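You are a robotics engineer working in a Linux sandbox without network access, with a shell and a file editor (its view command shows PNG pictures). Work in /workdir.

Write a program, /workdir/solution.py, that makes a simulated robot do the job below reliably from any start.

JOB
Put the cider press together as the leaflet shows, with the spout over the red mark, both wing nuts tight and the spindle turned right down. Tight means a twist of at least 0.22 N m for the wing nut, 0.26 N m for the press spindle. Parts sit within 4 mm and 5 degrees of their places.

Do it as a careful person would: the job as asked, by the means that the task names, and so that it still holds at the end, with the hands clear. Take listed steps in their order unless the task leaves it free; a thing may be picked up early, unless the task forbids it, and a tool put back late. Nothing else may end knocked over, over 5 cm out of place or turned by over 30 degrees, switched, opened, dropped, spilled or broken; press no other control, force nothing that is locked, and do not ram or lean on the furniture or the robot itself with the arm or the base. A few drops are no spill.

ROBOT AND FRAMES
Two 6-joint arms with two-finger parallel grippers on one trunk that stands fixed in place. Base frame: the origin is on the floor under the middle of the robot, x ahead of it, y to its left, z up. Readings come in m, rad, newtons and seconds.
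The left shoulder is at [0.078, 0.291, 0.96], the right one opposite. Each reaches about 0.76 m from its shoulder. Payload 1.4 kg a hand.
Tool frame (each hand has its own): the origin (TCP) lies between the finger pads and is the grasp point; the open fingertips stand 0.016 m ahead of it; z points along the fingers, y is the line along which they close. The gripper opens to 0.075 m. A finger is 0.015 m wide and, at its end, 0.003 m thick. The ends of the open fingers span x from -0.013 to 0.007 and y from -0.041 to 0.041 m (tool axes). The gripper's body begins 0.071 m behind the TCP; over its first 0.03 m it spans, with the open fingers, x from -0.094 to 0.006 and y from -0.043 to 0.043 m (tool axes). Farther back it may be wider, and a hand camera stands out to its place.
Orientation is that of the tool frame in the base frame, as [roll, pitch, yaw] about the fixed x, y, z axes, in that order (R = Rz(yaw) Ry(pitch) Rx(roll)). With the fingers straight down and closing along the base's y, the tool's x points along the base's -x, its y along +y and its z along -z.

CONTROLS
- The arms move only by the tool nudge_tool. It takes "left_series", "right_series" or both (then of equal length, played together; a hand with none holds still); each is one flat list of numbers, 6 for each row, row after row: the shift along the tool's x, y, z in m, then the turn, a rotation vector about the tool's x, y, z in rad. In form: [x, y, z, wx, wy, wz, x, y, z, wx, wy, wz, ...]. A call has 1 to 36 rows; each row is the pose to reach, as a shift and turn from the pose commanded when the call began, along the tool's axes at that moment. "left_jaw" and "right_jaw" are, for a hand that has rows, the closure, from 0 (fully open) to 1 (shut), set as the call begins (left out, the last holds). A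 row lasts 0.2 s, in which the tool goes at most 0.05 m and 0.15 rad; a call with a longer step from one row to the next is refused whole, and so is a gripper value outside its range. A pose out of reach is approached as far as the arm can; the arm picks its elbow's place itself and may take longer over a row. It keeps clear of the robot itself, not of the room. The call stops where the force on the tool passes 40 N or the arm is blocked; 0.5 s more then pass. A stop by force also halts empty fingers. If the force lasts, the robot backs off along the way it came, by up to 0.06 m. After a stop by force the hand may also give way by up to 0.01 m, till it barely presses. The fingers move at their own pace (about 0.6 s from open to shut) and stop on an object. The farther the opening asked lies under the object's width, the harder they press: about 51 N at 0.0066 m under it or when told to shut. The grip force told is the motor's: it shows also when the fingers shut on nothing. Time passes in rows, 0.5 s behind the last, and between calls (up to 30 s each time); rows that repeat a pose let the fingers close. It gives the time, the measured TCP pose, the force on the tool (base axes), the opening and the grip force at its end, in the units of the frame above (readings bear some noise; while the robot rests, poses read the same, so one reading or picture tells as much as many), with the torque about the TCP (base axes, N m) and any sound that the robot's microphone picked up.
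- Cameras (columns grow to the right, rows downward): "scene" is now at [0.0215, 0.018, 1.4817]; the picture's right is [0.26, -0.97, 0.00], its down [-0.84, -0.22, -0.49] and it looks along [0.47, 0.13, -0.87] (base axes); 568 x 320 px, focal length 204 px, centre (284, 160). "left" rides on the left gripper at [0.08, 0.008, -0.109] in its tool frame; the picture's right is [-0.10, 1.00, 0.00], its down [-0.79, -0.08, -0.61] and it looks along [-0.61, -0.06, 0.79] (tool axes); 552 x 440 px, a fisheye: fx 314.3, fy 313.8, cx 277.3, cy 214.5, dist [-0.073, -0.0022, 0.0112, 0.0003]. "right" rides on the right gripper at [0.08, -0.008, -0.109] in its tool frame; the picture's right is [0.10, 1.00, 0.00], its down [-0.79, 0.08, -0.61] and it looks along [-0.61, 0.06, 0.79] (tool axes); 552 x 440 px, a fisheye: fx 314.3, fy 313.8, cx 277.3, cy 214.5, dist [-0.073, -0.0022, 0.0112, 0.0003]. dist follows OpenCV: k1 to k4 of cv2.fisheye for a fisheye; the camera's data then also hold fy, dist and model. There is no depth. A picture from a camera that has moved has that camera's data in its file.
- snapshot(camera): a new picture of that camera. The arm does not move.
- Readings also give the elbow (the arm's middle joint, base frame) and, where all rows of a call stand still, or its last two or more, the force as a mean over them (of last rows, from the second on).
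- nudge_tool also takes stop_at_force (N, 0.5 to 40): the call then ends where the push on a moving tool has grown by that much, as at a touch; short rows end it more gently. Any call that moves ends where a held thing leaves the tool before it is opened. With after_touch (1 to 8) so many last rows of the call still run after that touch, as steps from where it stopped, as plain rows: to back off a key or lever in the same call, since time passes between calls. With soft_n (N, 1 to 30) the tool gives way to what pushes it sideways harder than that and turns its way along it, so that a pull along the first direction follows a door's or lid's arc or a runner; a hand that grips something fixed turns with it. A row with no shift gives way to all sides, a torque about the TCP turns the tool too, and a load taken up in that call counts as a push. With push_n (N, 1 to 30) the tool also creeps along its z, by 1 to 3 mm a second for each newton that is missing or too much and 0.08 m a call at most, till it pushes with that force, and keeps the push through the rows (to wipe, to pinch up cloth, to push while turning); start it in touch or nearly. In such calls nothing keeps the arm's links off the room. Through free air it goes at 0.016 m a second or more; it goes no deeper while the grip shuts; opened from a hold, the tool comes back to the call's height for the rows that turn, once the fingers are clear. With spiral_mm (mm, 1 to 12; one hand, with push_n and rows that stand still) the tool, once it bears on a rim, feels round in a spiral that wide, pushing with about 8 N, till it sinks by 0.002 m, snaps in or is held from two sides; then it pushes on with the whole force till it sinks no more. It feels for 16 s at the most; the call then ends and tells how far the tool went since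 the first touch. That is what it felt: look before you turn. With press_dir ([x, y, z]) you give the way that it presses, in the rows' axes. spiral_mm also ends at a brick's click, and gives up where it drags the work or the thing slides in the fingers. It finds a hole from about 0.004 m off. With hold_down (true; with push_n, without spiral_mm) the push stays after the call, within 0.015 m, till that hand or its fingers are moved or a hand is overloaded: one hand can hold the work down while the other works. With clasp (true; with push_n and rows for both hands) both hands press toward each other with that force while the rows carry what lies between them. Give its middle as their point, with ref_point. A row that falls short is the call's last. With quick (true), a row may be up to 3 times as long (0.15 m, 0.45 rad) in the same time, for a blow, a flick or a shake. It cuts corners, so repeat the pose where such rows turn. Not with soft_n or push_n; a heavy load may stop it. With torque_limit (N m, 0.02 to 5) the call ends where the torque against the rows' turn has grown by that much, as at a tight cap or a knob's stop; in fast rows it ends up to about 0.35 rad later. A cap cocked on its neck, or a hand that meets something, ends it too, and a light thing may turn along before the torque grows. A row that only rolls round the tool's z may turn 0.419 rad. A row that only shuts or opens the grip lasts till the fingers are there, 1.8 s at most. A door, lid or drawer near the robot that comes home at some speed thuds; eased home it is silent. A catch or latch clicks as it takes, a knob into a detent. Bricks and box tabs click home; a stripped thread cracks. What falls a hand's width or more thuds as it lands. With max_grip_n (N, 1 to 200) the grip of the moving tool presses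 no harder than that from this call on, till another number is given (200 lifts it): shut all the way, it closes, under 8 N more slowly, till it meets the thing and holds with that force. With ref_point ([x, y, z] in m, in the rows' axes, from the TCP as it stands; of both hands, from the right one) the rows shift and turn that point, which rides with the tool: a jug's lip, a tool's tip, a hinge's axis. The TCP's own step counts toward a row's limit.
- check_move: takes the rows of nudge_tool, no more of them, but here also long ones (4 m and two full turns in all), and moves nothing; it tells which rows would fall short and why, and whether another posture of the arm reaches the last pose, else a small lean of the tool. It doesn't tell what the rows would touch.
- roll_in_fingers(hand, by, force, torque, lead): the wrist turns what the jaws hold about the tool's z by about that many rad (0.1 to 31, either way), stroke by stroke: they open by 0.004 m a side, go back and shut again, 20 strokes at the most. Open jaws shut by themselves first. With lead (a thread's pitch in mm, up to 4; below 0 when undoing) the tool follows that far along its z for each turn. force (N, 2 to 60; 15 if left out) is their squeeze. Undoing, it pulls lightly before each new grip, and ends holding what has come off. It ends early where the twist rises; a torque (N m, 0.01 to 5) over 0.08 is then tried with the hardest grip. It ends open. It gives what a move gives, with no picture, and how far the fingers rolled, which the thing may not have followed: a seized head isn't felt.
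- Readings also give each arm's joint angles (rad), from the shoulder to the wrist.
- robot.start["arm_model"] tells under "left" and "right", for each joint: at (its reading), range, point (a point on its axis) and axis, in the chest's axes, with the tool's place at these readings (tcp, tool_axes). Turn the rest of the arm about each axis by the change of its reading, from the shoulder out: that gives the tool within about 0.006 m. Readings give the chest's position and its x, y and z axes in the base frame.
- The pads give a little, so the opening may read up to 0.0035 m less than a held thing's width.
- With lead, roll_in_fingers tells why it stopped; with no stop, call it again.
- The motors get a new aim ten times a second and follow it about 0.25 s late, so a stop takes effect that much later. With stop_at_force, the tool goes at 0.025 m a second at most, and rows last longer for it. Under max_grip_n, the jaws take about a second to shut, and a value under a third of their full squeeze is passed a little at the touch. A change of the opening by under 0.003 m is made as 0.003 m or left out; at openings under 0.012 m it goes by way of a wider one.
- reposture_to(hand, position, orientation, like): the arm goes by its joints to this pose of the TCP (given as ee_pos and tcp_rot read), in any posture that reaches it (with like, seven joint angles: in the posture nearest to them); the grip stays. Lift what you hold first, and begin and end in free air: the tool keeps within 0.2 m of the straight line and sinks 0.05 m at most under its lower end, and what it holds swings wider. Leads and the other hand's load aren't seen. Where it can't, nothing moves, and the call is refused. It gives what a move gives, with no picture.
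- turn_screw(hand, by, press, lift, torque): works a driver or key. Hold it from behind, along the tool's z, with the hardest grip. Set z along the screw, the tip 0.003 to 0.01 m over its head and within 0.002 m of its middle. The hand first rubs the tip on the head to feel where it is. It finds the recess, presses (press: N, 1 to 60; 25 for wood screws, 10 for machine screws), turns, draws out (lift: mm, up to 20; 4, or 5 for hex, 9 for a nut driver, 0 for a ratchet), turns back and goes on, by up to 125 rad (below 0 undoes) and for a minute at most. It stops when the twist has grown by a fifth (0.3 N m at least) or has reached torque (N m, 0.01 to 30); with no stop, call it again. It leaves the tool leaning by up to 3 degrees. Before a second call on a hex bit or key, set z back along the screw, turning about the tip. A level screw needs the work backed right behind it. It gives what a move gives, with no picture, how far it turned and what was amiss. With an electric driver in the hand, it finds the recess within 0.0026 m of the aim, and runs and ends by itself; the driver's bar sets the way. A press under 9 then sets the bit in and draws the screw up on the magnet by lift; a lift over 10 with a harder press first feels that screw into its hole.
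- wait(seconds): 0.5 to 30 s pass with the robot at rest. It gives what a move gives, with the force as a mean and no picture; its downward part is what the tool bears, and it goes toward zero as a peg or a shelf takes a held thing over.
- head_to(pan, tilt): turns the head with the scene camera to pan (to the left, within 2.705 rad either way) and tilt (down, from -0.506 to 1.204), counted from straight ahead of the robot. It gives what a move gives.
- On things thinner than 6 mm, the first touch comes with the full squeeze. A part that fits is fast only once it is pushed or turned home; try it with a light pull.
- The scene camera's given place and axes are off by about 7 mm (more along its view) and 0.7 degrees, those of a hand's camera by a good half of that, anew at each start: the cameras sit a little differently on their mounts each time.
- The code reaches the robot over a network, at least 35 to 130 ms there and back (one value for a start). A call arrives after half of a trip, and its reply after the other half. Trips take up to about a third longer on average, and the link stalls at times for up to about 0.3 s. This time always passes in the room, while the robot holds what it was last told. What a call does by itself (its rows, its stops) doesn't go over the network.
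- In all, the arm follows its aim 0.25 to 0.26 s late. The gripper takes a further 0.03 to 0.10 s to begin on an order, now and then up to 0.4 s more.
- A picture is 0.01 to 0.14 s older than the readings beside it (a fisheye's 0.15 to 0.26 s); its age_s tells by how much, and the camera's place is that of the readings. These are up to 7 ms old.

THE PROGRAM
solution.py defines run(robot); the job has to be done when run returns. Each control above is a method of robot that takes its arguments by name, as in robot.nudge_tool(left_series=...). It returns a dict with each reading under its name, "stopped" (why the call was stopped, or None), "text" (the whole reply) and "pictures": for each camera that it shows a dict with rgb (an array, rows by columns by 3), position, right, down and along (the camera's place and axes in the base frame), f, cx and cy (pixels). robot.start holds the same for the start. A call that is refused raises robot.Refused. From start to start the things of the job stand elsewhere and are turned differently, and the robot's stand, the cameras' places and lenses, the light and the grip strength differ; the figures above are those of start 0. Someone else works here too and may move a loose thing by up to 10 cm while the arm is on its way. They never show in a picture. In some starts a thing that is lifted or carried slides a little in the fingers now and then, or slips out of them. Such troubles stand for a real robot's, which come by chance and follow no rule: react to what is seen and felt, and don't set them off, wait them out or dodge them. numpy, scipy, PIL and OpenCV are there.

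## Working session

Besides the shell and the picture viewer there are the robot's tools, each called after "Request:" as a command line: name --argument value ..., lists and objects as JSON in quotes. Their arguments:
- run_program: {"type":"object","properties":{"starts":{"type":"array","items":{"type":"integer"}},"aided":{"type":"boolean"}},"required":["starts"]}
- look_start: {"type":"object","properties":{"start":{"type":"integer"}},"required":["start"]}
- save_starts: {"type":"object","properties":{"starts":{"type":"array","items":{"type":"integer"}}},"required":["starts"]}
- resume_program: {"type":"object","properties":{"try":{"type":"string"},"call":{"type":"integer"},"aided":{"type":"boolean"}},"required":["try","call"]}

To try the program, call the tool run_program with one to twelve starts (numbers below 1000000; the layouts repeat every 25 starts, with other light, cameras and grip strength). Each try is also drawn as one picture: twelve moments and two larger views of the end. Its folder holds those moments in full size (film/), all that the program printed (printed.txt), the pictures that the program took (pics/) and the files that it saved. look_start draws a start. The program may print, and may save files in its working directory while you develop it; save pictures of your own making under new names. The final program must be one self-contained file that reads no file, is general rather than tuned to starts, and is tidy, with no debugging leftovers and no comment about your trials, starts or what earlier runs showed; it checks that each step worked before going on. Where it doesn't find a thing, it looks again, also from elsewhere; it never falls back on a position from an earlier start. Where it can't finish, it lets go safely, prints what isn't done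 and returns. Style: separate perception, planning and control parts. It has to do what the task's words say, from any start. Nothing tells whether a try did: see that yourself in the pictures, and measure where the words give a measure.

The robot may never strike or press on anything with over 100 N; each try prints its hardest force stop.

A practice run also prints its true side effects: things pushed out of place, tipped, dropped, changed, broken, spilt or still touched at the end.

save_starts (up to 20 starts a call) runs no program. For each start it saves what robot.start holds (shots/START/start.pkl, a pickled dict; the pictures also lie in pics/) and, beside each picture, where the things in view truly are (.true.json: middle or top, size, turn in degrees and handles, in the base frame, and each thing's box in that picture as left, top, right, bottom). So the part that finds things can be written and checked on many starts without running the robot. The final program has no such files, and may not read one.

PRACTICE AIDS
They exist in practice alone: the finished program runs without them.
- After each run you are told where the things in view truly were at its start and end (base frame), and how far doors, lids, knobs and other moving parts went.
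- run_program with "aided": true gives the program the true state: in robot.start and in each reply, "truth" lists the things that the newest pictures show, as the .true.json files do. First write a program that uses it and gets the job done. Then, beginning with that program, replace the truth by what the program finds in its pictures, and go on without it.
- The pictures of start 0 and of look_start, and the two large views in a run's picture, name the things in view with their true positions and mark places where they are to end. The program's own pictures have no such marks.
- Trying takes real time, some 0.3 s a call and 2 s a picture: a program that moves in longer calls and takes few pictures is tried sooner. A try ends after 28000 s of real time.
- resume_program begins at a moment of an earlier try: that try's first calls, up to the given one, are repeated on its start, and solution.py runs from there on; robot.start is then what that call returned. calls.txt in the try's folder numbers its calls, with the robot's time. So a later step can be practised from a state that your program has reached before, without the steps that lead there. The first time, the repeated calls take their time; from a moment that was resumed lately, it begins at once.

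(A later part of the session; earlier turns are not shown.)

```bash
cd /workdir && cat src/30_planning.py | head -330
```

```text
# ======================================================================== planning

Grasp = namedtuple("Grasp", "pose width opening cost")      # the pose is the tool's, in the part's axes
Move = namedtuple("Move", "side grasp goal final")
Haul = namedtuple("Haul", "side grasp way")                 # the way is a series of motions from where the part lies
HOVER = 0.015                                               # how far above its way in a carried part arrives
LIFT = 0.03                                                 # how far a part is raised before it is carried
HOP = 0.048                                                 # how far a hauled part is raised to pass over others
GOOD = 3.0                                                  # a move that costs less is taken without a search for relays
STEP = 10 * DEG                                             # strokes are planned in such steps
LEANS = np.r_[-65:-10:5, -10:10:2.5, 10:36:5] * DEG          # how the hand may lean at a screw
CLEAR = 0.02                                                # how far the fingers rise to get clear of a screw
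BACK = 0.04                                                 # how far the hand comes and goes along its fingers
CREEP = 2.2 * DEG                                           # the block is laid so far clockwise, as it creeps back
HIGH = 1.06                                                 # at this height the hand is above everything
VERGE = 0.06                                                # parts are best laid this far from the table's edge
WALL = 0.675                                                # the room is known to be free up to this y


def select(grasps, index):
    return Grasp(*(np.asarray(field)[index] for field in grasps))


def hand_room(shape, tools, opening):
    """How far the hand is from a shape, for tool poses in the shape's axes."""
    centres = apply(tools, HAND_BALLS[:, :3] + np.multiply.outer(np.multiply.outer(opening, HAND_BALLS[:, 4]), EY))
    return (shape.distance(centres.reshape(-1, 3)).reshape(centres.shape[:-1]) - HAND_BALLS[:, 3]).min(-1)


def shuts_freely(shape, grasps):
    """Whether the pads' long edges, with some play, stay clear of the shape's wider parts."""
    edge = np.linspace(PAD_CORNERS[:2], PAD_CORNERS[1:3], 8).reshape(-1, 3) - 0.0035 * EX
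    points = apply(grasps.pose @ shift(y=np.outer((-1, 1), grasps.width / 2 + 0.002)), edge)
    return (shape.distance(points.reshape(-1, 3)) > 0).reshape(points.shape[:-1]).all((0, 2))


@functools.cache
def pinches_of(kind):
    """One grasp for each pinch and each way round of the fingers, with the TCP at the pinch."""
    found = []
    for (point, axis, width, cost), sign in itertools.product(PINCHES[kind], (1, -1)):
        y, z = sign * axis, EX if abs(axis[2]) > 0.5 else EZ
        found.append((pose(np.stack([np.cross(y, z), y, z], 1), point), width, width, cost))
    return Grasp(*map(np.array, zip(*found)))


def varied(pinches, swing, depth, gape, tilt=0.0, twist=0.0):
    """Grasps that come from that side, end that far behind the pinch, open that much wider, and are that much askew."""
    skew = np.hypot(tilt, twist)
    tools = pinches.pose @ turn(EY, swing) @ turn(EX, tilt) @ turn(EZ, twist) @ shift(0.0005, 0, -depth)
    return Grasp(tools, pinches.width, np.minimum(pinches.width + gape + 0.03 * skew, OPEN),
                 pinches.cost + 50 * depth + 40 * (0.016 - gape) + 2 * skew)


@functools.cache
def grasps_of(kind, below=LOOSE):
    """The grasps at a kind's better pinches, from every side. For fitting it, the camera has to look down on it."""
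    pinches, shape = pinches_of(kind), SHAPES[kind]
    index, swing, depth = map(np.array, zip(*itertools.product(
        np.flatnonzero(pinches.cost < below), np.arange(48) * np.pi / 24, (0.012, 0.0095, 0.007, 0.003))))
    grasps = varied(select(pinches, index), swing, depth, 0.016)
    for back, gape, room in ((0, 0.002, -0.0005), (0, 0.016, 0.0015), (0.01, 0.016, 0.0015), (0.02, 0.016, 0.0015)):
        grasps = select(grasps, hand_room(shape, grasps.pose @ shift(z=-back), grasps.width + gape) > room)
    return select(grasps, (apply(grasps.pose, [EYE])[:, 0, 2] > 2 * shape.middle[2] + 0.018) | (below > LOOSE))


def fingertips(lean, low, bearing):
    """The tool leaning about y, with the pads' lowest corner at that height and the part that bears on the z axis."""
    T = turn(EY, np.pi + lean)
    rim = apply(T, np.linspace(PAD_CORNERS[:-1], PAD_CORNERS[1:], 60).reshape(-1, 3))
    chord = rim[rim[:, 2] < rim[:, 2].min() + bearing, 0]
    return shift(-(chord.min() + chord.max()) / 2, 0, low - rim[:, 2].min()) @ T


@functools.cache
def twists_of(kind):
    """All grasps by which a screw can be turned."""
    return Grasp(*map(np.array, zip(*[
        (turn(EZ, yaw + flip) @ fingertips(lean, low, bearing), width, width + 0.016, abs(wrap(yaw, np.pi / 2)) - 20 * width)
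        for yaw, low, bearing, width in THREADS[kind].twists for flip in (0, np.pi) for lean in LEANS])))


def plumb(T):
    return upright(*T[:3, 3], yaw_of(T))


def level_move(A, B):
    """The level shift and the turn about the vertical that lead from one pose toward another."""
    return upright(*B[:2, 3], A[2, 3], yaw_of(B)) @ inv(plumb(A))


def screwed(kind, angle):
    """The motion of a screw that is turned clockwise by that angle, in its own axes."""
    return shift(z=-THREADS[kind].pitch * np.asarray(angle) / (2 * np.pi)) @ turn(EZ, -angle)


def seats(world, body, creep=CREEP):
    """The poses that a part may have in the press, and from how far above them its way is narrow."""
    frame = world["frame"].pose

    def on(base, height, count):
        return upright(*base[:2, 3], TABLE + height, yaw_of(frame) + np.arange(count) * 2 * np.pi / count)

    twins = [other.pose for other in world.all(body.kind) if other.fitted and other is not body]
    floor = BASE_TOP + PAN_FLOOR
    if body.kind == "pan":
        return on(frame, BASE_TOP, 1), 0.008
    if body.kind == "basket":
        return on(frame, floor, 20), 0.008
    if body.kind == "board":
        poses = on((frame + world["basket"].pose) / 2, floor + PULP, 2) @ shift(y=0.0004)
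        return (poses[gap(poses, twins[0])[1] > np.pi / 2] if twins else poses), BASKET_TOP - PULP
    if body.kind == "block":
        return on(frame, floor + PULP + BOARD_TOP, 2) @ turn(EZ, -creep), 0.0
    if body.kind == "pad":
        return on(world["block"].pose, floor + PULP + BOARD_TOP + RECESS, 24), BLOCK_TOP - RECESS
    if body.kind == "beam":
        return on(frame, SHOULDER, 2), ROD_TOP - SHOULDER
    if body.kind == "spindle":
        return on(world["beam"].pose, SHOULDER + BEAM_TOP - 0.004, 24), 0.004
    rods = [frame @ shift(x) for x in (-ROD_X, ROD_X)]
    return np.vstack([on(rod, ROD_TOP - 0.001, 24) for rod in rods
                      if all(norm((rod - twin)[:2, 3]) > 0.05 for twin in twins)]), 0.001


def nearest_seat(world, body, creep=0.0):
    """The seat that the body is nearest to; one that may have any yaw has the body's."""
    poses = seats(world, body, creep)[0]
    distance, angle = gap(poses, body.pose)
    seat = poses[(distance + 0.01 * angle).argmin()]
    return upright(*seat[:3, 3], yaw_of(body.pose)) if len(poses) > 2 else seat


def held_as(body, grasp, count=1):
    """The grasp as the body now sits in the hand, as a list."""
    return Grasp(*(np.array([field] * count) for field in grasp._replace(pose=inv(body.pose))))


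class Planner:
    """Finds grasps, resting places and free ways, from what the world model holds."""

    def __init__(self, world):
        self.world = world
        self.rng = np.random.default_rng(0)
        self.shunned = []       # tool poses at which a step went wrong

    @contextlib.contextmanager
    def at_turn_of(self, body):
        """Makes the world look as it will when all the parts before this one are in the press."""
        parts = self.world.parts()
        earlier = {other: other.pose for other in parts[:parts.index(body)] if not other.fitted}
        try:
            for other in earlier:
                other.pose, other.fitted = seats(self.world, other)[0][0], True
            yield
        finally:
            for other, T in earlier.items():
                other.pose, other.fitted = T, False

    # ---- room

    def room(self, X, without=(), side=None, sight=0.08, floor=TABLE):
        """How far each point is from the table, the things, the robot and the other arm; exact up to sight."""
        flat = X.reshape(-1, 3)
        unseen = max([2 * body.shape.middle[2] for body in self.world.bodies if body.pose is None], default=0)
        least = np.minimum(flat[:, 2] - floor - unseen, WALL - flat[:, 1])
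        sight = np.broadcast_to(sight, X.shape[:-1]).ravel()
        for body in self.world.known():
            if body not in without:
                T = self.world.place_of(body)
                near = norm(flat - apply(T, body.shape.middle)) < body.shape.radius + sight
                if near.any():
                    least[near] = np.minimum(least[near], body.shape.distance(apply(inv(T), flat[near])))
        for other in set(self.world.arms) - {side} if side else ():
            centres, sizes, _ = self.world.arms[other].balls(self.world.joints[other], OPEN)
            for centre, size in zip(centres[sizes > 0.025], sizes[sizes > 0.025]):
                least = np.minimum(least, norm(flat - centre) - size - 0.07)
        return least.reshape(X.shape[:-1])

    def clearance(self, side, q, opening, load=None):
        """How much room the arm has at these joint angles, with the body that it may hold."""
        centres, radii, tool = self.world.arms[side].balls(q, opening)
        radii = radii + 0.03 * norm(centres - tool[..., None, :3, 3])
        least = (self.room(centres, [load], side, radii + 0.02) - radii).min(-1)
        if load:
            least = np.minimum(least, self.room(apply(tool @ load.pose, load.shape.bulk), [load], side, 0.02).min(-1))
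        return least

    def hemmed(self, side, opening):
        """Whether the fingers would meet something if they went to that opening where they are."""
        room = self.clearance(side, np.tile(self.world.joints[side], (8, 1)), np.linspace(self.world.openings[side], opening, 8))
        return room.min() < min(room[0] - 0.0005, 0.001)

    def way_out(self, side):
        """The shift by which the hand leaves a thing: back along the fingers, or straight up if that is freer."""
        tool = self.world.tool(side)
        ways = np.array([-BACK * tool[:3, 2], LIFT * EZ])
        ease = self.judge(side, pose(p=ways[:, None] * [[0.5], [1]]) @ tool, self.world.openings[side], [])[0]
        return ways[np.minimum(ease + [0.3, 0], 1).argmax()]

    def body_room(self, body, poses):
        """How far the body would be from the other things at each of the poses."""
        points = apply(poses, body.shape.bulk)
        points[..., 2] = np.maximum(points[..., 2], TABLE + 0.012)
        return self.room(points, [body], sight=0.04, floor=0.0).min(-1)

    def judge(self, side, stations, opening, without):
        """For each series of tool poses: how many times the room that it needs the arm has, and what they cost."""
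        opening, half = np.broadcast_to(opening, len(stations)), len(stations) // 2
        if stations.size > 80000:
            return np.hstack([self.judge(side, stations[part], opening[part], without) for part in np.s_[:half, half:]])
        arm, (ease, cost) = self.world.arms[side], np.full((2, len(stations)), [[-np.inf], [np.inf]])
        left = np.flatnonzero(stations[:, 0, 2, 2] < 0.1)
        for count in (1, None):
            left = left[arm.ideal_joints(stations[left, :count])[1].min(1) > -0.04] if len(left) else left
        if len(left):
            q, margin = arm.joints(stations[left], 1)
            reached = margin.min(1) > 0.01
            left, q, margin = left[reached], q[reached], margin.min(1)[reached]
        if len(left):
            centres, radii, tools = arm.balls(q, opening[left, None])
            needed = 0.0007 + 0.05 * np.maximum(norm(centres - tools[..., None, :3, 3]) - 0.02, 0)
            free = ((self.room(centres, without, None, radii + 0.03) - radii) / needed).min((1, 2))
            sight_line = np.multiply.outer((0.2, 0.35, 0.5, 0.65), self.world.mounts[side][:3, 3])
            blind = self.room(apply(tools, sight_line), without, None, 0.01).min((1, 2)) < 0.006
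            ease[left] = np.minimum(free, margin / 0.06)
            cost[left] = 1 / np.clip(free, 0.1, 5) + 0.03 / margin + 0.4 * (np.pi - tilt_of(tools[:, 0])) ** 2 + 3 * blind
            for T in self.shunned:
                distance, angle = gap(tools[:, 0], T)
                cost[left] += (distance < 0.07) & (angle < 0.4)
        return ease, cost

    def rate(self, side, stations, opening, without, least_ease=1.0):
        """The cost of each series of tool poses; infinite where one is out of reach or touches something."""
        ease, cost = self.judge(side, stations, opening, without)
        return np.where(ease > least_ease, cost, np.inf)

    # ---- views

    def sight(self, field, cameras, X, hidden=False):
        """How well a hand's camera, with that field of view, sees each point from each of the poses."""
        local = apply(inv(cameras), X)
        steep = np.maximum(cameras[:, 2, 3:] - X[:, 2], 0) / norm(local)
        quality = field.shows(field.project(local)) * np.minimum(0.33 / norm(local), 1) ** 2 * steep
        for row, camera in zip(quality, cameras) if hidden else ():
            for body in self.world.known():
                if body.sure:
                    back, open_to_view = inv(self.world.place_of(body)), np.flatnonzero(row)
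                    row[open_to_view] *= ~body.shape.hides(apply(back, camera[:3, 3]), apply(back, X[open_to_view]))
        return quality

    def viewpoint(self, side, field, X, weights, taken, lowest):
        """The tool pose from which the points are seen best, away from the camera places taken so far, and its worth."""
        arm = self.world.arms[side]
        q = self.rng.uniform([-1.1, -0.6, 0.5, -0.8, 0.9, -1.9], [1.0, 1.1, 2.5, 1.4, 2.2, 1.9], (4000, 6))
        tools = arm.true_chain(q)[-1]
        cameras = tools @ self.world.mounts[side]
        good = (tools[:, 2, 3] > lowest) & (tools[:, 2, 3] < 1.12) & (cameras[:, 2, 2] < -0.3) & (tools[:, 0, 3] > 0.2)
        for place in taken:
            good &= norm(cameras[:, :3, 3] - place) > 0.1
        good = np.flatnonzero(good)
        good = good[self.clearance(side, q[good], OPEN) > 0.018]
        good = good[np.argsort(-self.sight(field, cameras[good], X) @ weights)[:25]]
        worth = self.sight(field, cameras[good], X, hidden=True) @ weights
        return (worth.max(), side, tools[good[worth.argmax()]]) if len(good) else (-1, side, None)

    # ---- grasps and moves

    def rate_grasps(self, side, body, grasps, poses, rise=LIFT, least_ease=1.0):
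        """For each pose of the body and each grasp, the cost of taking it up there or of setting it down."""
        tools = (poses[:, None] @ grasps.pose).reshape(-1, 4, 4)
        stations = np.stack([tools, shift(z=rise) @ tools, tools @ shift(z=-BACK / 2), tools @ shift(z=-BACK)], 1)
        cost = self.rate(side, stations, np.tile(grasps.opening, len(poses)), [body], least_ease)
        return cost.reshape(len(poses), len(grasps.pose))

    def shortlist(self, grasps, cost, count):
        """Good grasps, spread over all that work, and their costs."""
        order = np.argsort(cost + self.rng.uniform(0, 0.7, len(cost)))[:count]
        order = order[np.isfinite(cost[order])]
        return select(grasps, order), cost[order]

    def best_move(self, body, picks, poses, rise):
        """The cheapest way to bring the body to each of the poses: its cost, and the move."""
        costs, moves = np.full(len(poses), np.inf), [None] * len(poses)
        for side, (grasps, cost) in picks.items():
            total = cost + self.rate_grasps(side, body, grasps, poses, rise)
            for i in np.flatnonzero(total.min(1, initial=np.inf) < costs):
                costs[i], moves[i] = total[i].min(), Move(side, select(grasps, total[i].argmin()), poses[i], False)
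        return costs, moves

    def inset(self, body, poses):
        """How far the body would lie within that part of the table which is surely there."""
        points = apply(poses, body.shape.bulk)[..., :2]
        return -np.max([(points @ edge[:2]).max(-1) + edge[2] for edge in self.world.table()], 0)

    def free_spots(self, body, count, lies=None):
        """Poses in which the body would lie clear of everything; first those that are far from it and from the verge."""
        if lies is None:
            lies = lies_of(body.kind)[:None if body.kind == "spindle" or tipped(self.world.place_of(body)) else 1]
        lies = np.vstack([lies, lies[tipped(lies) & (body.kind != "board")] @ turn(EZ, np.pi)])
        x, y, yaw = self.rng.uniform([0.24, -0.3, -np.pi], [0.6, 0.5, np.pi], (3000, 3)).T
        poses = upright(x, y, TABLE, yaw) @ self.rng.choice(lies, len(x))
        poses = poses[self.inset(body, poses) > 0]
        free = np.minimum(self.body_room(body, poses), 0.04)
        order = np.argsort(-free - 0.4 * np.minimum(self.inset(body, poses), VERGE) + self.rng.uniform(0, 0.015, len(free)))
        return poses[order[free[order] > 0.012][:count]]

    def higher_lies(self, body, count):
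        """Free poses in which a fallen body is more nearly upright, to fall the rest of the way; the best first."""
        lies = np.vstack([lies_of(body.kind, share)[1:] for share in (0, 0.25, 0.45, 0.7, 1)])
        spots = self.free_spots(body, count, lies[tilt_of(lies) < tilt_of(body.pose) - 0.5])
        drops = self.rng.choice([0, 0.012], len(spots))
        return (shift(z=drops) @ spots)[np.argsort(tilt_of(spots) + 40 * drops)]

    def prospects(self, body, spots):
        """For each spot, the cost of taking the body on from there; if nothing will do, the nearer spots cost less."""
        with self.at_turn_of(body):
            grasps, (goals, entry) = grasps_of(body.kind), seats(self.world, body)
            if body.fallen:
                grasps, goals = grasps_of(body.kind, WEAK), np.vstack([goals, self.higher_lies(body, 30)])
            few = select(grasps, self.rng.permutation(len(grasps.cost))[:12000 // len(goals)])
            onward = {side: self.shortlist(few, self.rate_grasps(side, body, few, goals, entry + HOVER).min(0) + few.cost, 60)
                      for side in self.world.arms}
            cost = self.best_move(body, onward, spots, LIFT)[0]
            if cost.min() > 2 * GOOD and not body.fallen:
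                anyhow = dict.fromkeys(self.world.arms, self.shortlist(few, few.cost + GOOD, 150))
                cost = np.minimum(cost, self.best_move(body, anyhow, spots, LIFT)[0])
        middles = apply(spots, body.shape.middle)[:, 0]
```

```bash
cd /workdir && cat src/30_planning.py | sed -n 331,530p; cat src/40_control.py
```

```text
        cost = np.minimum(cost, 20 * (1 + np.min([norm(middles - arm.base) for arm in self.world.arms.values()], 0)))
        return cost + 50 * np.maximum(VERGE - self.inset(body, spots), 0)

    def picks(self, body, grasps, rise=LIFT):
        """For each hand, the cost of taking the body up by each of the grasps."""
        return {side: self.rate_grasps(side, body, grasps, body.pose[None], rise)[0] + grasps.cost for side in self.world.arms}

    def transfer(self, body):
        """The next move of the body: straight to a seat, or to a spot from which it gets there. None if there is none."""
        grasps, (goals, entry) = grasps_of(body.kind), seats(self.world, body)
        here = self.picks(body, grasps, entry + HOVER if body.fitted else LIFT)
        picks = {side: self.shortlist(grasps, cost, 4000 // len(goals)) for side, cost in here.items()}
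        costs, moves = self.best_move(body, picks, goals, entry + HOVER)
        best, move = costs.min(), moves[costs.argmin()]
        move = move and move._replace(final=True)
        if best < GOOD or not np.isfinite(list(here.values())).any():
            return move
        spots = self.free_spots(body, 200)
        first, moves = self.best_move(body, {side: self.shortlist(grasps, cost, 60) for side, cost in here.items()}, spots, LIFT)
        usable = np.flatnonzero(np.isfinite(first))
        total = 0.3 * first[usable] + self.prospects(body, spots[usable]) + 0.5 if len(usable) else [np.inf]
        return moves[usable[np.argmin(total)]] if np.min(total) < best else move

    def righting(self, body):
        """The move that leaves a fallen body most nearly upright; None if there is none."""
        grasps, spots = grasps_of(body.kind, WEAK), self.higher_lies(body, 400)
        picks = {side: self.shortlist(grasps, cost, 50) for side, cost in self.picks(body, grasps).items()}
        costs, moves = self.best_move(body, picks, spots, LIFT)
        return moves[np.argmin(costs + np.linspace(0, 8, len(spots)))] if len(spots) else None

    def best_place(self, body, grasp, poses, rise):
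        """Which of the poses suits the body as it now sits in the hand; None if the hand gets it to none."""
        cost = self.rate_grasps(body.hand, body, held_as(body, grasp), poses, rise, 0.2)[:, 0]
        cost += 0.3 * gap(poses, self.world.place_of(body))[1]
        if body.kind in THREADS:
            cost -= 0.3 * self.runs(body.hand, body, held_as(body, grasp, len(poses)), poses, np.pi / 2)[0]
        return cost.argmin() if np.isfinite(cost).any() else None

    # ---- hauls: short ways in a loose grasp, for things that lie badly

    def loose_grasps(self, side, body, least_ease):
        """Grasps, askew ones too, into which the hand comes down from straight above; the best first."""
        pinches, arm, count = pinches_of(body.kind), self.world.arms[side], 80000
        low, high = np.array([(-4, 0.003, 0.009, -0.4, -0.4), (4, 0.013, 0.016, 0.4, 0.4)])
        index, draws = self.rng.integers(len(pinches.cost), size=count), self.rng.uniform(low, high, (count, 5))
        draws[:, 3:] *= self.rng.random((count, 1))
        tools = body.pose @ varied(select(pinches, index), *draws.T).pose
        best = np.flatnonzero((tools[:, 2, 2] < -0.3) & (arm.ideal_joints(tools)[1] > 0))[:2500]
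        for scatter in (0, 0.1, 0.04, 0.02):
            index, draws = index[best], draws[best]
            draws = np.clip(draws + scatter * self.rng.normal(0, [1.2, 0.02, 0.02, 0.8, 0.8], draws.shape), low, high)
            grasps = varied(select(pinches, index), *draws.T)
            if not len(index):
                return grasps
            descent = shift(z=np.linspace(0, LIFT, 5)) @ (body.pose @ grasps.pose)[:, None]
            ease, cost = self.judge(side, descent, grasps.opening, [])
            ease = np.minimum(ease, 2 + hand_room(body.shape, grasps.pose, grasps.opening - 0.006) / 0.0005)
            ease[~shuts_freely(body.shape, varied(select(pinches, index), *draws.T[:3]))] = -np.inf
            order = np.argsort(0.3 * np.minimum(cost + grasps.cost, 20) - np.minimum(ease, 2))
            best = order[:40].repeat(15)
        return select(grasps, order[ease[order] > least_ease][:60])

    def barred(self, body):
        """Whether the hands will hardly get at the body once its turn has come."""
        with self.at_turn_of(body):
            return not (np.isfinite(list(self.picks(body, grasps_of(body.kind)).values())).any()
                        or any(len(self.loose_grasps(side, body, 1.5).cost) for side in self.world.arms))

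    def hauls(self, side, body, least_ease, count=1500):
        """Ways by which a hand can drag the body, or hop it, to a free spot; with the grasps and the costs."""
        grasps = self.loose_grasps(side, body, least_ease)
        if not len(grasps.cost):
            return []
        grasps = select(grasps, self.rng.integers(len(grasps.cost), size=count))
        x, y, yaw = self.rng.uniform([-0.15, -0.15, -1.2], [0.05, 0.15, 1.2], (count, 3)).T[..., None] * np.r_[0, 0:1:9j, 1]
        rise = np.where((grasps.cost < WEAK) & (self.rng.random(count) < 0.6), HOP, 0.002)
        ways = body.level_axes @ upright(x, y, np.outer(rise, np.r_[0, [1] * 9, 0]), yaw) @ inv(body.level_axes)
        tools = ways @ (body.pose @ grasps.pose)[:, None]
        cost = self.rate(side, np.hstack([tools, shift(z=LIFT) @ tools[:, -1:]]), grasps.opening, [body], least_ease)
        cost += 0.5 * grasps.cost + 5 * np.hypot(x, y)[:, -1] + 0.5 * np.abs(yaw[:, -1])
        good = np.flatnonzero(np.isfinite(cost) & (self.inset(body, ways[:, -1] @ body.pose) > 0))[:400]
        room = self.body_room(body, ways[good] @ body.pose) if len(good) else np.zeros((0, 1))
        good = good[(room.min(1) > np.minimum(room[:, 0] - 0.001, 0.004)) & (room[:, -1] > 0.008)][:80]
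        return [(Haul(side, select(grasps, i), ways[i]), cost[i]) for i in good]

    def haul(self, body, eases):
        """The haul that leaves the body best placed, at the first of the eases at which there is one; or else None."""
        for least_ease in eases:
            found = [entry for side in self.world.arms for entry in self.hauls(side, body, least_ease)]
            if found:
                hauls, costs = zip(*found)
                ends = np.array([haul.way[-1] for haul in hauls]) @ body.pose
                return hauls[np.argmin(0.5 * np.array(costs) + self.prospects(body, ends))]
        return None

    def handle(self, body):
        """The best hand and loose grasp for shifting a part a little in the press; None if there is none."""
        found = [(side, select(grasps, 0)) for side in self.world.arms
                 for grasps in [self.loose_grasps(side, body, 1.5)] if len(grasps.cost)]
        return min(found, key=lambda entry: entry[1].cost, default=None)

    # ---- screws

    def runs(self, side, body, grasps, poses, most, least_ease=1.0):
        """For each grasp of a screw at its pose, how far the hand turns it clockwise, and that stroke's cost."""
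        steps, total = np.full(len(grasps.pose), -1), np.zeros(len(grasps.pose))
        left = np.arange(len(steps))
        for step in range(int(most / STEP) + 1):
            tools = (poses @ screwed(body.kind, step * STEP) @ grasps.pose)[left]
            cost = self.rate(side, np.stack([tools, shift(z=CLEAR) @ tools], 1), grasps.opening[left], [body], least_ease)
            left, cost = left[np.isfinite(cost)], cost[np.isfinite(cost)]
            steps[left], total[left] = step, total[left] + cost
        return steps * STEP, total / np.maximum(steps + 1, 1) + grasps.cost

    def stroke(self, body, most, busy):
        """The best hand, grasp and angle for turning a screw on; the hand that is already busy there is preferred."""
        grasps, found = twists_of(body.kind), []
        for side in self.world.arms:
            runs, costs = self.runs(side, body, grasps, plumb(body.pose), most)
            merit = np.where(runs > 0, 2 * np.log(np.maximum(runs, STEP)) - costs + 2 * (side == busy), -np.inf)
            found.append((merit.max(), side, select(grasps, merit.argmax()), runs[merit.argmax()]))
        if max(found)[0] == -np.inf:
            raise Trouble(f"no hand can turn the {body.kind}")
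        return max(found)[1:]


class Route:
    """The search for a way of one arm that is clear of everything. A vessel in the hand stays upright."""

    WEIGHTS = np.array([0.55, 0.55, 0.4, 0.28, 0.2, 0.14])      # about how far the hand moves for each joint's turn

    def __init__(self, planner, side, goal, opening):
        self.planner, self.side, self.opening, self.rng = planner, side, opening, planner.rng
        self.arm, self.load = planner.world.arms[side], planner.world.load(side)
        self.level = self.load is not None and self.load.kind in VESSELS
        self.ends = np.array([planner.world.joints[side], goal])
        self.end_room = planner.clearance(side, self.ends, opening, self.load)
        self.end_tools = self.arm.true_chain(self.ends)[-1]
        self.berth = 0.016          # the room that the way keeps, once it is away from its ends

    def _way(self, a, b):
        """The free beginning of the straight way from a to b, and whether that is all of it."""
        q = np.linspace(a, b, int(100 * np.abs(b - a) @ self.WEIGHTS) + 3)
        tools = self.arm.true_chain(q)[-1]
        distance, angle = gap(tools[:, None], self.end_tools)
        needed = np.minimum((self.end_room - 0.002 + 7 * self.berth * (distance + 0.1 * angle)).min(1), self.berth)
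        good = self.planner.clearance(self.side, q, self.opening, self.load) > needed
        if self.level:
            good &= tilt_of(tools @ self.load.pose) < tilt_of(self.end_tools @ self.load.pose).max() + 0.2
        return (q[1:], True) if good[1:].all() else (q[1:max(1, good[1:].argmin() - 1)], False)

    def _waypoints(self, count):
        share = np.clip(self.rng.uniform(-0.6, 1.6, count), 0, 1)[:, None]
        q = self.ends[0] + share * (self.ends[1] - self.ends[0])
        scale = self.rng.uniform(0.1, 1, (count, 1))
        if self.level:
            poses = self.arm.true_chain(q)[-1] @ self.load.pose
            moved = poses[:, :3, 3] + scale * (self.rng.normal(0, 0.08, (count, 3)) + [0, 0, 0.1])
            yaw = yaw_of(poses) + scale[:, 0] ** 2 * self.rng.normal(0, 1.2, count)
            q, margin = self.arm.joints(upright(*moved.T, yaw) @ inv(self.load.pose), 1)
        else:
            q = q + scale * (self.rng.normal(0, [0.25, 0.25, 0.25, 0.3, 0.25, 0.3], (count, 6)) - [0, 0.2, 0.1, 0, 0, 0])
            margin = self.arm.ideal_joints(self.arm.chain(q)[-1])[1]
        q = q[margin > 0.03]
        return q[self.planner.clearance(self.side, q, self.opening, self.load) > self.berth / 2]

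    def _grow(self, tree, target):
        """Extends the nearest path of the tree toward the target."""
        path = min(tree, key=lambda path: np.abs(path[-1] - target) @ self.WEIGHTS)
        way, whole = self._way(path[-1], target)
        if len(way):
            tree.append(np.vstack([path, way]))
        return np.vstack([path, way]), whole

    def _shorten(self, path):
        for _ in range(25):
            i, j = np.sort(np.clip(self.rng.integers(-len(path) // 4, len(path) * 5 // 4, 2), 0, len(path) - 1))
            way, whole = self._way(path[i], path[j])
            if whole and len(way) < j - i:
                path = np.vstack([path[:i + 1], way, path[j + 1:]])
        return path

    def find(self):
        """Closely spaced joint angles from here to the goal. Where no wide way is found, a narrower one will do."""
        trees = [[self.ends[:1]], [self.ends[1:]]]
        for self.berth, count in ((0.016, 120), (0.01, 300), (0.006, 1500)):
            way, whole = self._way(*self.ends)
            if whole:
                return way
            for i, waypoint in enumerate(self._waypoints(count * (1 + 2 * self.level))):
                one, _ = self._grow(trees[i % 2], waypoint)
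                other, whole = self._grow(trees[1 - i % 2], one[-1])
                if whole:
                    path = np.vstack([one, other[-2::-1]])
                    return self._shorten(path[::-1] if i % 2 else path)[1:]
        raise Trouble(f"no free way for the {self.side} arm")


# ======================================================================== control

class Hand:
    """One arm with its gripper and camera. Poses are true ones, unless they are called readings or aims."""

    def __init__(self, robot, world, side):
        self.robot, self.world, self.side = robot, world, side
        self.arm = world.arms[side]
        self._read(robot.start)
        self.aim = self.reading
        self.field = Picture(robot.start["pictures"][side])     # later marks what the camera sees past the open fingers
        self.nominal_mount = inv(self.reading) @ self.field.given

    @property
    def tool(self):
        return self.world.tool(self.side)

    @property
    def joints(self):
        return self.world.joints[self.side]

    def _read(self, reply):
        def value(name):
            return np.array(reply[f"{self.side}_{name}"], float)

        self.reply = reply
        self.reading = pose(Rotation.from_euler("xyz", value("tcp_rot")).as_matrix(), value("ee_pos"))
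        self.force, self.moment, self.opening = value("force"), value("moment"), float(value("gripper_width"))
        self.world.arm_moved(self.side, self.arm.ideal_joints(self.reading)[0], self.opening)

    def readings_for(self, T):
        q, margin = self.arm.joints(T)
        if np.min(margin) < 0:
            raise Trouble(f"a pose is out of the {self.side} arm's reach")
        return self.arm.chain(q)[-1]

    def send(self, aims, opening=None, **options):
        """Runs through the aims, one a row. Returns why the robot stopped, or None."""
        if opening is not None:
            options[f"{self.side}_jaw"] = float(np.clip(1 - opening / OPEN, 0, 1))
        for first in range(0, len(aims), 36):
            part = np.asarray(aims[first:first + 36])
            options[f"{self.side}_series"] = to_twist(inv(self.aim) @ part).ravel().tolist()
            try:
                self._read(self.robot.nudge_tool(**options))
            except self.robot.Refused as refusal:
                raise Trouble(f"a move was refused: {refusal}") from None
            distance, angle = gap(part[-1], self.reading)
            astray = distance > 0.025 or angle > 0.3
            self.aim = self.reading if self.reply["stopped"] or astray else part[-1]
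            load = self.world.load(self.side)
            if load and ("left the tool" in (self.reply["stopped"] or "") or self.opening < load.width - 0.008):
                self.world.put(load, self.world.place_of(load))
                raise Trouble(f"the {load.kind} slipped out of the fingers", load)
            if self.reply["stopped"] or astray:
                return self.reply["stopped"] or "the arm fell short"
        return None

    def paced(self, aims, speed, rests=1):
        """Picks rows from closely spaced aims: at most that many m a row, with a gentle start and end."""
        aims = np.concatenate([self.aim[None], aims])
        distance, angle = gap(aims[:-1], aims[1:])
        progress = np.r_[0, np.cumsum(np.maximum(distance / speed, angle / min(4 * speed, 0.12)))]
        count = int(np.ceil(progress[-1])) + (progress[-1] > 0.4) or 1
        steps = np.minimum(np.minimum(np.arange(count), np.arange(count)[::-1]) + 1, 2)
        rows = []
        for at in np.cumsum(steps) / steps.sum() * progress[-1]:
            i = min(np.searchsorted(progress, at, "right"), len(aims) - 1)
            rows.append(between(aims[i - 1], aims[i], min(1, (at - progress[i - 1]) / (progress[i] - progress[i - 1] + 1e-12))))
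        return rows + [aims[-1]] * rests

    def travel(self, path, speed=0.04, opening=None):
        """Goes through closely spaced joint angles in free air."""
        stopped = self.send(self.paced(self.arm.chain(path)[-1], speed), opening)
        if stopped:
            raise Trouble(f"the {self.side} arm was stopped on its way: {stopped}")
        self.trim()

    def trim(self):
        """In free air, what the reading is off the aim is partly sag or drift; this takes it into account."""
        self.aim = between(self.aim, self.reading, 0.6)

    def follow(self, poses, speed, **options):
        """Goes through closely spaced poses. Returns why the robot stopped, or None."""
        return self.send(self.paced(self.readings_for(poses), speed), **options)

    def slide(self, T, speed=0.01, **options):
        """Goes straight to a pose. Returns why the robot stopped, or None."""
        aims = between(self.aim, self.readings_for(T), np.linspace(0, 1, 11)[1:])
        return self.send(self.paced(aims, speed), **options)

    def glide(self, T, speed=0.015, tolerance=np.inf, about=(0, 0, 0)):
        """Goes straight to a pose through free air, and corrects until a point of the tool is near enough."""
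        for _ in range(3):
            stopped = self.slide(T, speed)
            miss = norm(apply(self.tool, about) - apply(T, about))
            if stopped or min(miss, gap(self.tool, T)[0]) > tolerance + 0.005:
                raise Trouble(f"the {self.side} hand met something")
            self.trim()
            if miss < tolerance:
                break

    def grip(self, opening):
        self.send([self.aim], opening)

    def relax(self):
        """Stops pressing on what the held thing touches, so that the hand doesn't jump when it opens."""
        self.send([self.reading] * 2)

    def back_off(self, way):
        """Goes by that shift, or by as much of it as is within reach."""
        for share in (1, 0.6, 0.3):
            T = pose(p=share * way) @ self.tool
            if self.arm.joints(T)[1] > 0.01:
                self.slide(T, 0.012)
                return self.trim()

    def look(self):
        picture = Picture(self.robot.snapshot(camera=self.side)["pictures"][self.side])
        self.reading = picture.given @ inv(self.nominal_mount)
        self.world.arm_moved(self.side, self.arm.ideal_joints(self.reading)[0], self.opening)
        return picture

    def learn_mount(self, pictures):
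        mount = self.world.mounts[self.side] = find_mount(self.side, self.nominal_mount, [self.field] + pictures)
        self.field.leave_out(gripper_shape(OPEN), mount, 0.0015)
        self.field.usable = cv2.erode(self.field.usable.astype(np.uint8), np.ones((35, 35))) > 0
```

```bash
cd /workdir && sed -n 230,627p src/20_perception.py
```

```text
    """How far, in pixels, the points may lie from where they are expected."""
    X = X[::max(1, len(X) // 20)]
    moved = picture.project(apply(M @ from_twist(matrix_root(covariance).T), X)) - picture.project(apply(M, X))
    return float(np.sqrt((moved ** 2).sum((0, 2)).mean()))


def find_mount(side, nominal, pictures):
    """Where the hand's camera truly sits on the gripper, from pictures of the open fingers."""
    M = inv(nominal)
    shape = finger_outline(side, nominal[:3, 3])
    outlines = [Outline(picture, shape, M) for picture in pictures]
    view = nominal[:3, 2]
    loose = np.diag([0.003 ** 2] * 3 + [0.0] * 3)
    loose[:3, :3] += 0.005 ** 2 * np.outer(view, view)
    fits = []
    for outline in outlines:
        for twist in search_twists(outline.picture, outline.X, outline.tangent, M, loose, keep=3):
            fits.append(outline.refine(M @ from_twist(twist), loose))
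    M = max(fits, key=lambda fit: sum(outline.support(fit) for outline in outlines))
    for reach in (2, 1.5, 1.5):
        H, g = map(sum, zip(*(outline.normal_equations(M, reach) for outline in outlines)))
        M = M @ pose(p=np.linalg.solve(H[:3, :3] + np.eye(3), g[:3]))
    return inv(M)


class Body:
    """A thing on the table or in a hand. While a hand holds it, its pose is given in that tool's axes."""

    def __init__(self, kind, block):
        self.kind, self.shape, self.block = kind, SHAPES[kind], block
        self.pose, self.hand, self.width = None, None, None     # the width is the one between the fingers
        self.support = None         # how well the last picture bore the pose out; None if it didn't show the thing
        self.fitted = kind == "frame"   # whether it is part of the press by now
        self.sure, self.misses = False, 0   # whether it has been found from two places, and how often that failed
        self.lies = lies_of(kind)[:None if kind == "spindle" else 1]     # the lies in which it is looked for

    @property
    def fallen(self):
        """Whether the thing, which lies at rest, has to be set upright before it can be fitted."""
        return tipped(self.pose) and self.kind != "spindle"

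    @property
    def level_axes(self):
        """The base frame's axes at the middle of the thing, which lies at rest."""
        return pose(p=apply(self.pose, self.shape.middle))


def resting(lateral, yaw, height=0.0001, tilt=0.001):
    """The spread of the pose of a thing that stands on something."""
    return np.array([lateral, lateral, height, tilt, tilt, yaw])


class World:
    """One Kalman filter over the faults of the arms and of the head camera, and the poses of all things."""

    KINDS = ("frame", "leaflet", "pan", "basket", "beam", "rest", "board", "board", "block", "spindle", "pad", "nut", "nut",
             "platform")
    AGREES = 0.33

    def __init__(self):
        self.arms = {side: Kinematics(side) for side in ("left", "right")}
        self.mounts, self.joints, self.openings = {}, {}, {}
        self.head_fault, self.ground = np.eye(4), np.zeros((0, 2))
        n = len(Kinematics.FAULT_SPREAD)
        self.blocks = {"left": slice(0, n), "right": slice(n, 2 * n), "scene": slice(2 * n, 2 * n + 6)}
        self.bodies = [Body(kind, slice(2 * n + 6 * i, 2 * n + 6 * i + 6)) for i, kind in enumerate(self.KINDS, 1)]
        self.covariance = np.diag(np.r_[Kinematics.FAULT_SPREAD, Kinematics.FAULT_SPREAD, 0.005, 0.005, 0.01,
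                                        [0.01] * 3, np.zeros(6 * len(self.bodies))] ** 2)
        self["platform"].pose, self["platform"].sure = np.eye(4), True

    def all(self, kind):
        return [body for body in self.bodies if body.kind == kind]

    def __getitem__(self, kind):
        return self.all(kind)[0]

    def parts(self):
        return [body for kind in ORDER for body in self.all(kind)]

    def known(self):
        return [body for body in self.bodies if body.pose is not None]

    def tool(self, side):
        return self.arms[side].true_chain(self.joints[side])[-1]

    def load(self, side):
        return next((body for body in self.bodies if body.hand == side), None)

    def table(self):
        """The part of the table that is surely there, as half planes: what lies between the things on it."""
        points = np.vstack([self.ground] + [apply(body.pose, body.shape.bulk)[:, :2] for body in self.known()
                                            if not body.hand and body.kind != "platform"])
        hull = ConvexHull(points)
        self.ground = points[hull.vertices]
        return hull.equations

    def place_of(self, body):
        return self.tool(body.hand) @ body.pose if body.hand else body.pose

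    def put(self, body, T, spread=np.zeros(6), base=None):
        """Forgets what was known of the body's pose and starts again from this one, which may hang on another body's."""
        body.pose, body.hand = T, None
        self.covariance[body.block] = self.covariance[:, body.block] = 0
        if base:
            A = adjoint(inv(T) @ base.pose)
            self.covariance[body.block] = A @ self.covariance[base.block]
            self.covariance[:, body.block] = self.covariance[:, base.block] @ A.T
        self.loosen(body, spread)

    def lay(self, body, T, spread, base=None):
        """Puts the body at rest. If it lies tipped, it may also have rolled."""
        self.put(body, T, spread, base)
        self.loosen(body, np.array([0, 0, 0, 0.02, 0, 0.15]) * tipped(T), np.eye(4))

    def loosen(self, body, spread, axes=None):
        """Adds to the spread of the body's pose: in level axes, or in others that are given in the body's own."""
        A = adjoint(inv(body.pose) @ body.level_axes if axes is None else axes)
        self.covariance[body.block, body.block] += A @ np.diag(np.square(spread)) @ A.T

    def take(self, body, side, grasp):
        """The fingers have shut on the body, and so have centred and squared it between them."""
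        miss = to_twist(inv(self.tool(side)) @ body.pose @ grasp.pose) * [1, 0, 1, 0, 1, 0]
        self.put(body, from_twist(miss) @ inv(grasp.pose), [0.0003] * 3 + [0.008] * 3)
        body.hand, body.width, body.fitted, body.lies = side, grasp.width, False, lies_of(body.kind)
        self.slide(body, 0.001, 0.03)

    def slide(self, body, distance, angle):
        """Allows for a held body's sliding along the pads. A thin wall can also cock between them."""
        cocking = angle if body.kind in VESSELS else 0.1 * angle
        self.loosen(body, [distance, 0.1 * distance, distance, cocking, angle, cocking], inv(body.pose) @ shift(z=0.008))

    def shake(self, body, lateral, yaw):
        """Allows for a level shift of the body; the parts of the press shift together."""
        slope = np.zeros((len(self.covariance), 6))
        for other in self.known():
            if other is body or (other.fitted and body.fitted):
                slope[other.block] = adjoint(inv(other.pose) @ body.level_axes)
        self.covariance += slope @ np.diag(resting(lateral, yaw, 0, 0) ** 2) @ slope.T

    def jostle(self, lateral):
        """Allows for a shift of the press, and for one that large of each part that lies loose in it."""
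        self.shake(self["frame"], 0.0007, 0.007)
        for body in self.known():
            if body.fitted and body.kind in STACK:
                self.loosen(body, resting(lateral, 0.5 * lateral / body.shape.radius + 0.005 * (body.kind == "block"), 0, 0))

    def arm_moved(self, side, q, opening):
        """Takes new readings. Joints that have turned may have taken up their slack the other way."""
        if side in self.joints:
            kept = np.exp(-np.abs(q - self.joints[side]) / 0.02)
            slack = np.arange(len(self.covariance))[self.blocks[side]][Kinematics.SLACK]
            self.arms[side].faults[Kinematics.SLACK] *= kept
            self.covariance[slack] *= kept[:, None]
            self.covariance[:, slack] *= kept
            self.covariance[slack, slack] += (1 - kept ** 2) * Kinematics.FAULT_SPREAD[Kinematics.SLACK] ** 2
        self.joints[side], self.openings[side] = q, opening

    def camera(self, name, picture):
        """The camera's pose, and how its twist depends on the filter's state."""
        slope = np.zeros((6, len(self.covariance)))
        if name == "scene":
            slope[:, self.blocks[name]] = np.eye(6)
            return picture.given @ self.head_fault, slope
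        arm = self.arms[name]
        trials = arm.faults + 1e-6 * np.eye(len(arm.faults) + 1, len(arm.faults), -1)
        poses = arm.true_chain(self.joints[name], trials)[-1] @ self.mounts[name]
        slope[:, self.blocks[name]] = to_twist(inv(poses[0]) @ poses[1:]).T / 1e-6
        return poses[0], slope

    def expected(self, name, picture):
        """For each known body: its pose in the camera's axes, and how its twist depends on the filter's state."""
        C, camera_slope = self.camera(name, picture)
        result = {}
        for body in self.known():
            M = inv(self.mounts[name]) @ body.pose if body.hand == name else inv(C) @ self.place_of(body)
            slope = -adjoint(inv(M)) @ camera_slope * (body.hand != name)
            slope[:, body.block] += np.eye(6)
            result[body] = M, slope
        return result

    def _correct(self, step):
        for side, arm in self.arms.items():
            arm.faults = arm.faults + step[self.blocks[side]]
        self.head_fault = self.head_fault @ from_twist(step[self.blocks["scene"]])
        for body in self.known():
            body.pose = body.pose @ from_twist(step[body.block])

    def _outline(self, picture, body, M, expected):
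        others = [(other.shape, N) for other, (N, _) in expected.items() if other is not body]
        return Outline(picture, body.shape, M, others)

    def _best_fit(self, picture, body, expected):
        """The body's best pose in the picture within what the filter allows, with its outline and support."""
        M, slope = expected[body]
        covariance = slope @ self.covariance @ slope.T
        outline = self._outline(picture, body, M, expected)
        if len(outline) < 20:
            return M, outline, None
        spread = pixel_spread(picture, outline.X, M, covariance)
        twists = [np.zeros(6)]
        if spread > 1.2:
            draws = int(np.clip(150 * spread ** 2, 500, 12000))
            twists += list(search_twists(picture, outline.X, outline.tangent, M, covariance, draws=draws))
        fits = [outline.refine(M @ from_twist(twist), covariance, (3, 2, 1.5)) for twist in twists]
        M = max(fits, key=outline.support)
        if spread > 3:
            outline = self._outline(picture, body, M, expected)
        M = outline.refine(M, covariance, (2, 1.5, 1.5))
        return M, outline, outline.support(M)

    def try_fit(self, name, picture, body):
        """The outline and the support of the body's best pose in the picture; nothing is learnt from it."""
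        _, outline, support = self._best_fit(picture, body, self.expected(name, picture))
        return outline, support or 0.0

    def calibrated(self, name, picture):
        """Whether it is known well enough where the camera looks."""
        slope = self.camera(name, picture)[1][3:]
        return np.trace(slope @ self.covariance @ slope.T) < 0.025 ** 2

    def snapshot(self):
        return (self.covariance.copy(), self.head_fault, [arm.faults for arm in self.arms.values()],
                [(body.pose, body.support) for body in self.bodies])

    def return_to(self, snapshot):
        self.covariance, self.head_fault, faults, states = snapshot
        for arm, arm_faults in zip(self.arms.values(), faults):
            arm.faults = arm_faults
        for body, state in zip(self.bodies, states):
            body.pose, body.support = state

    def doubt(self, name, picture, body, spread=None):
        """Allows for a larger shift of the body, or for one of this spread, if the picture fits clearly better so."""
        expected, kept = self.expected(name, picture), self.covariance.copy()
        near = self._best_fit(picture, body, expected)[2]
        if spread is not None:
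            self.loosen(body, spread)
        elif body.hand:
            self.slide(body, 0.004, 0.12)
        else:
            self.shake(body, 0.005, 0.002 / body.shape.radius + 0.02)
        wide = self._best_fit(picture, body, expected)[2]
        lead = dict(pad=0.15, spindle=0.15, nut=0.1).get(body.kind, 0.02) if body.hand else 0.07
        if near is None or wide is None or wide < max(near + lead, self.AGREES):
            self.covariance = kept

    def choose(self, name, picture, body, poses, spread, base=None):
        """Starts the body anew from whichever of the poses the picture bears out best; the first has the benefit of doubt."""
        supports = []
        for T in poses:
            self.put(body, T, spread, base)
            supports.append(self.try_fit(name, picture, body)[1] + 0.04 * (not supports))
        self.put(body, poses[np.argmax(supports)], spread, base)

    def learn(self, name, picture, doubted=(), only=None):
        """Fits the known things to a picture one by one, best known and largest first, and learns from each fit."""
        for body in doubted:
            self.doubt(name, picture, body)
        expected = self.expected(name, picture)

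        def rank(body):
            M, slope = expected[body]
            own = np.sqrt(np.trace(self.covariance[body.block, body.block][:3, :3]))
            return (own + 0.003) * norm(apply(M, body.shape.middle)) / body.shape.radius + (body.kind == "leaflet")

        for body in only or sorted(expected, key=rank):
            body.support = None
            M, slope = expected[body]
            small = body.shape.radius < 0.03 * norm(apply(M, body.shape.middle))
            if small or body.hand not in (None, name) or (body.kind == "platform" and name != "scene"):
                continue
            fit, outline, body.support = self._best_fit(picture, body, expected)
            if body.support is None or body.support < self.AGREES:
                continue
            H, g = outline.normal_equations(fit, 1.5)
            spread = self.covariance @ slope.T
            gain = spread @ np.linalg.inv(np.eye(6) + H @ slope @ spread)
            self._correct(gain @ (g + H @ to_twist(inv(M) @ fit)))
            self.covariance -= gain @ H @ spread.T
            self.covariance = (self.covariance + self.covariance.T) / 2
            expected = self.expected(name, picture)
        picture.pose = self.camera(name, picture)[0]

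    def observe(self, name, picture, doubted=()):
        """Learns from a picture. If it fits badly, and clearly better when less is taken for known, that fit is kept."""
        before = self.snapshot()
        self.learn(name, picture, doubted)
        seen = {body: body.support for body in self.known() if body.support is not None}
        if name in self.arms and seen and (min(seen.values()) < self.AGREES or sum(seen.values()) < 0.55 * len(seen)):
            first = self.snapshot()
            self.return_to(before)
            self.covariance[self.blocks[name], self.blocks[name]] += np.diag((0.3 * Kinematics.FAULT_SPREAD) ** 2)
            for body in seen:
                self.loosen(body, resting(0.002, 0.0015 / body.shape.radius, 0, 0) * (not body.hand))
            self.learn(name, picture, doubted)
            if sum((body.support or 0) - support - 0.03 for body, support in seen.items()) < 0.3:
                self.return_to(first)
                picture.pose = self.camera(name, picture)[0]
        self._watch(self["frame"])

    @staticmethod
    def _watch(body):
        """A body that three pictures running fail to show in its place has to be found anew."""
        if body.sure and body.support is not None:
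            body.misses = (body.misses + 1) * (body.support < 0.3)
            body.sure = body.misses < 3


class Finder:
    """Finds the things whose places aren't known."""

    def __init__(self, world):
        self.world = world
        self.press = {}         # while the frame is being looked for: the last poses of it and of the parts in it

    def forget(self, body):
        if body.kind == "frame" and body.pose is not None:
            self.press = {other: other.pose for other in self.world.known() if other.fitted}
            for other in self.press:
                other.pose = None
        body.pose, body.sure, body.misses, body.fitted = None, False, 0, body.kind == "frame"

    def guess(self, body, T):
        """Starts the body from a rough pose. A frame brings its parts along, and then keeps facing the same way."""
        riders = [other for other in self.press if other is not body] if body.kind == "frame" else []
        if riders and gap(self.press[body], T)[1] > np.pi / 2:
            T = T @ turn(EZ, np.pi)
        lateral, yaw = 0.002 + 0.015 * body.shape.radius, min(0.15, 0.008 / body.shape.radius)
        aloft, in_rest = propped(body.kind, T), body.kind == "spindle" and not tipped(T)
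        self.world.lay(body, T, resting(lateral, yaw, 0.004 if aloft or in_rest else 0.0003, 0.08 if aloft else 0.002))
        for other in riders:
            self.world.put(other, T @ inv(self.press[body]) @ self.press[other], resting(0.002, 0.05), body)

    def view(self, picture, body, poses):
        """For each pose: whether the picture would show the body well, how much of it overlaps the known things there,
        and whether it would touch one."""
        X, eye = apply(poses, body.shape.bulk).reshape(-1, 3), picture.pose[:3, 3]
        (hidden, overlap), distance = np.zeros((2, len(X)), bool), np.full(len(X), np.inf)
        for other in self.world.known():
            if other is not body and not (other.fitted and body.fitted):
                local, e = (apply(inv(self.world.place_of(other)), v) for v in (X, eye))
                hidden |= other.shape.hides(e, local)
                distance = np.minimum(distance, other.shape.distance(local) + 0.02 * ((body.kind, other.kind) == ("spindle", "rest")))
                overlap |= other.shape.hides(e, 2 * local - e, 0.004) & (other.kind != "rest")
        shown, hidden, inside, overlap, touching = (v.reshape(len(poses), len(body.shape.bulk)).mean(1) for v in (
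            picture.shows(picture.locate(X)), hidden, distance < -0.002, overlap, distance < 0.006))
        size = picture.focal[0] * body.shape.radius / norm(poses[:, :3, 3] - eye)
        return (shown > 0.8) & (hidden < 0.4) & (inside < 0.1) & (size > 13.5), overlap, touching > 0

    def detect(self, name, picture, body, area):
        """Starts the body from the pose in which the picture shows it clearly, if there is one in the area."""
        poses, scores = map(np.concatenate, zip(*(sweep(picture, body.shape, lie, area) for lie in body.lies)))
        turns = dict(frame=2, pan=4).get(body.kind, 1)
        poses = (poses[np.argsort(-scores)[:1500], None] @ turn(EZ, np.arange(turns) * 2 * np.pi / turns)).reshape(-1, 4, 4)
        poses = poses[picture.painted(body.kind, poses) > 0.45]
        good, overlap, touching = self.view(picture, body, poses)
        aloft = propped(body.kind, poses)
        doubt = np.where(aloft, 0.06, 0.25 * overlap * (body.shape.radius < 0.06))
        order = sorted(np.flatnonzero(good & (touching | ~aloft)), key=lambda i: overlap[i] > 0.5 and not aloft[i])
        best, most = None, 0
        for i in order[:8 + len(body.lies) // 2]:
            self.guess(body, poses[i])
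            outline, support = self.world.try_fit(name, picture, body)
            merit = (support - doubt[i]) * (outline.telltale is not None or not body.shape.telltale)
            if merit > CLEARLY[body.kind] and (merit - 0.3) * np.sqrt(len(outline)) > most:
                best, most = poses[i], (merit - 0.3) * np.sqrt(len(outline))
        self.forget(body)
        if best is not None:
            self.guess(body, best)
            self.world.learn(name, picture, only=[body])
        return best is not None

    def confirm(self, name, picture, body):
        """Finds the body afresh. If it is where it was seen before, it is sure; if it stays unseen, it is given up."""
        world, middle = self.world, apply(body.pose, body.shape.middle)
        before, kept, misses = body.pose, world.snapshot(), body.misses + picture.shows(picture.locate(middle))
        area = picture.covers(middle[:2] + np.array([[-0.03], [0.03]]))
        if area is not None and self.view(picture, body, before[None])[0][0]:
            self.forget(body)
            found = self.detect(name, picture, body, area)
            if found and body.shape.apart(inv(before) @ body.pose) > 0.01:
                return
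            world.return_to(kept)
            body.sure, misses = found, 0 if found else misses + 2
        body.misses = misses
        if misses > 4 and not body.sure:
            self.forget(body)

    def search(self, name, picture):
        """Learns from the known things in a picture, checks the unsure ones, and looks for the missing ones."""
        world = self.world
        world.observe(name, picture)
        area = picture.covers(WORKPLACE)
        for body in world.bodies if area is not None and world.calibrated(name, picture) else ():
            if body.pose is not None and not body.sure and name != "scene":
                self.confirm(name, picture, body)
            if body.pose is None and not body.sure:
                body.sure = self.detect(name, picture, body, area) and body.kind == "leaflet"
```

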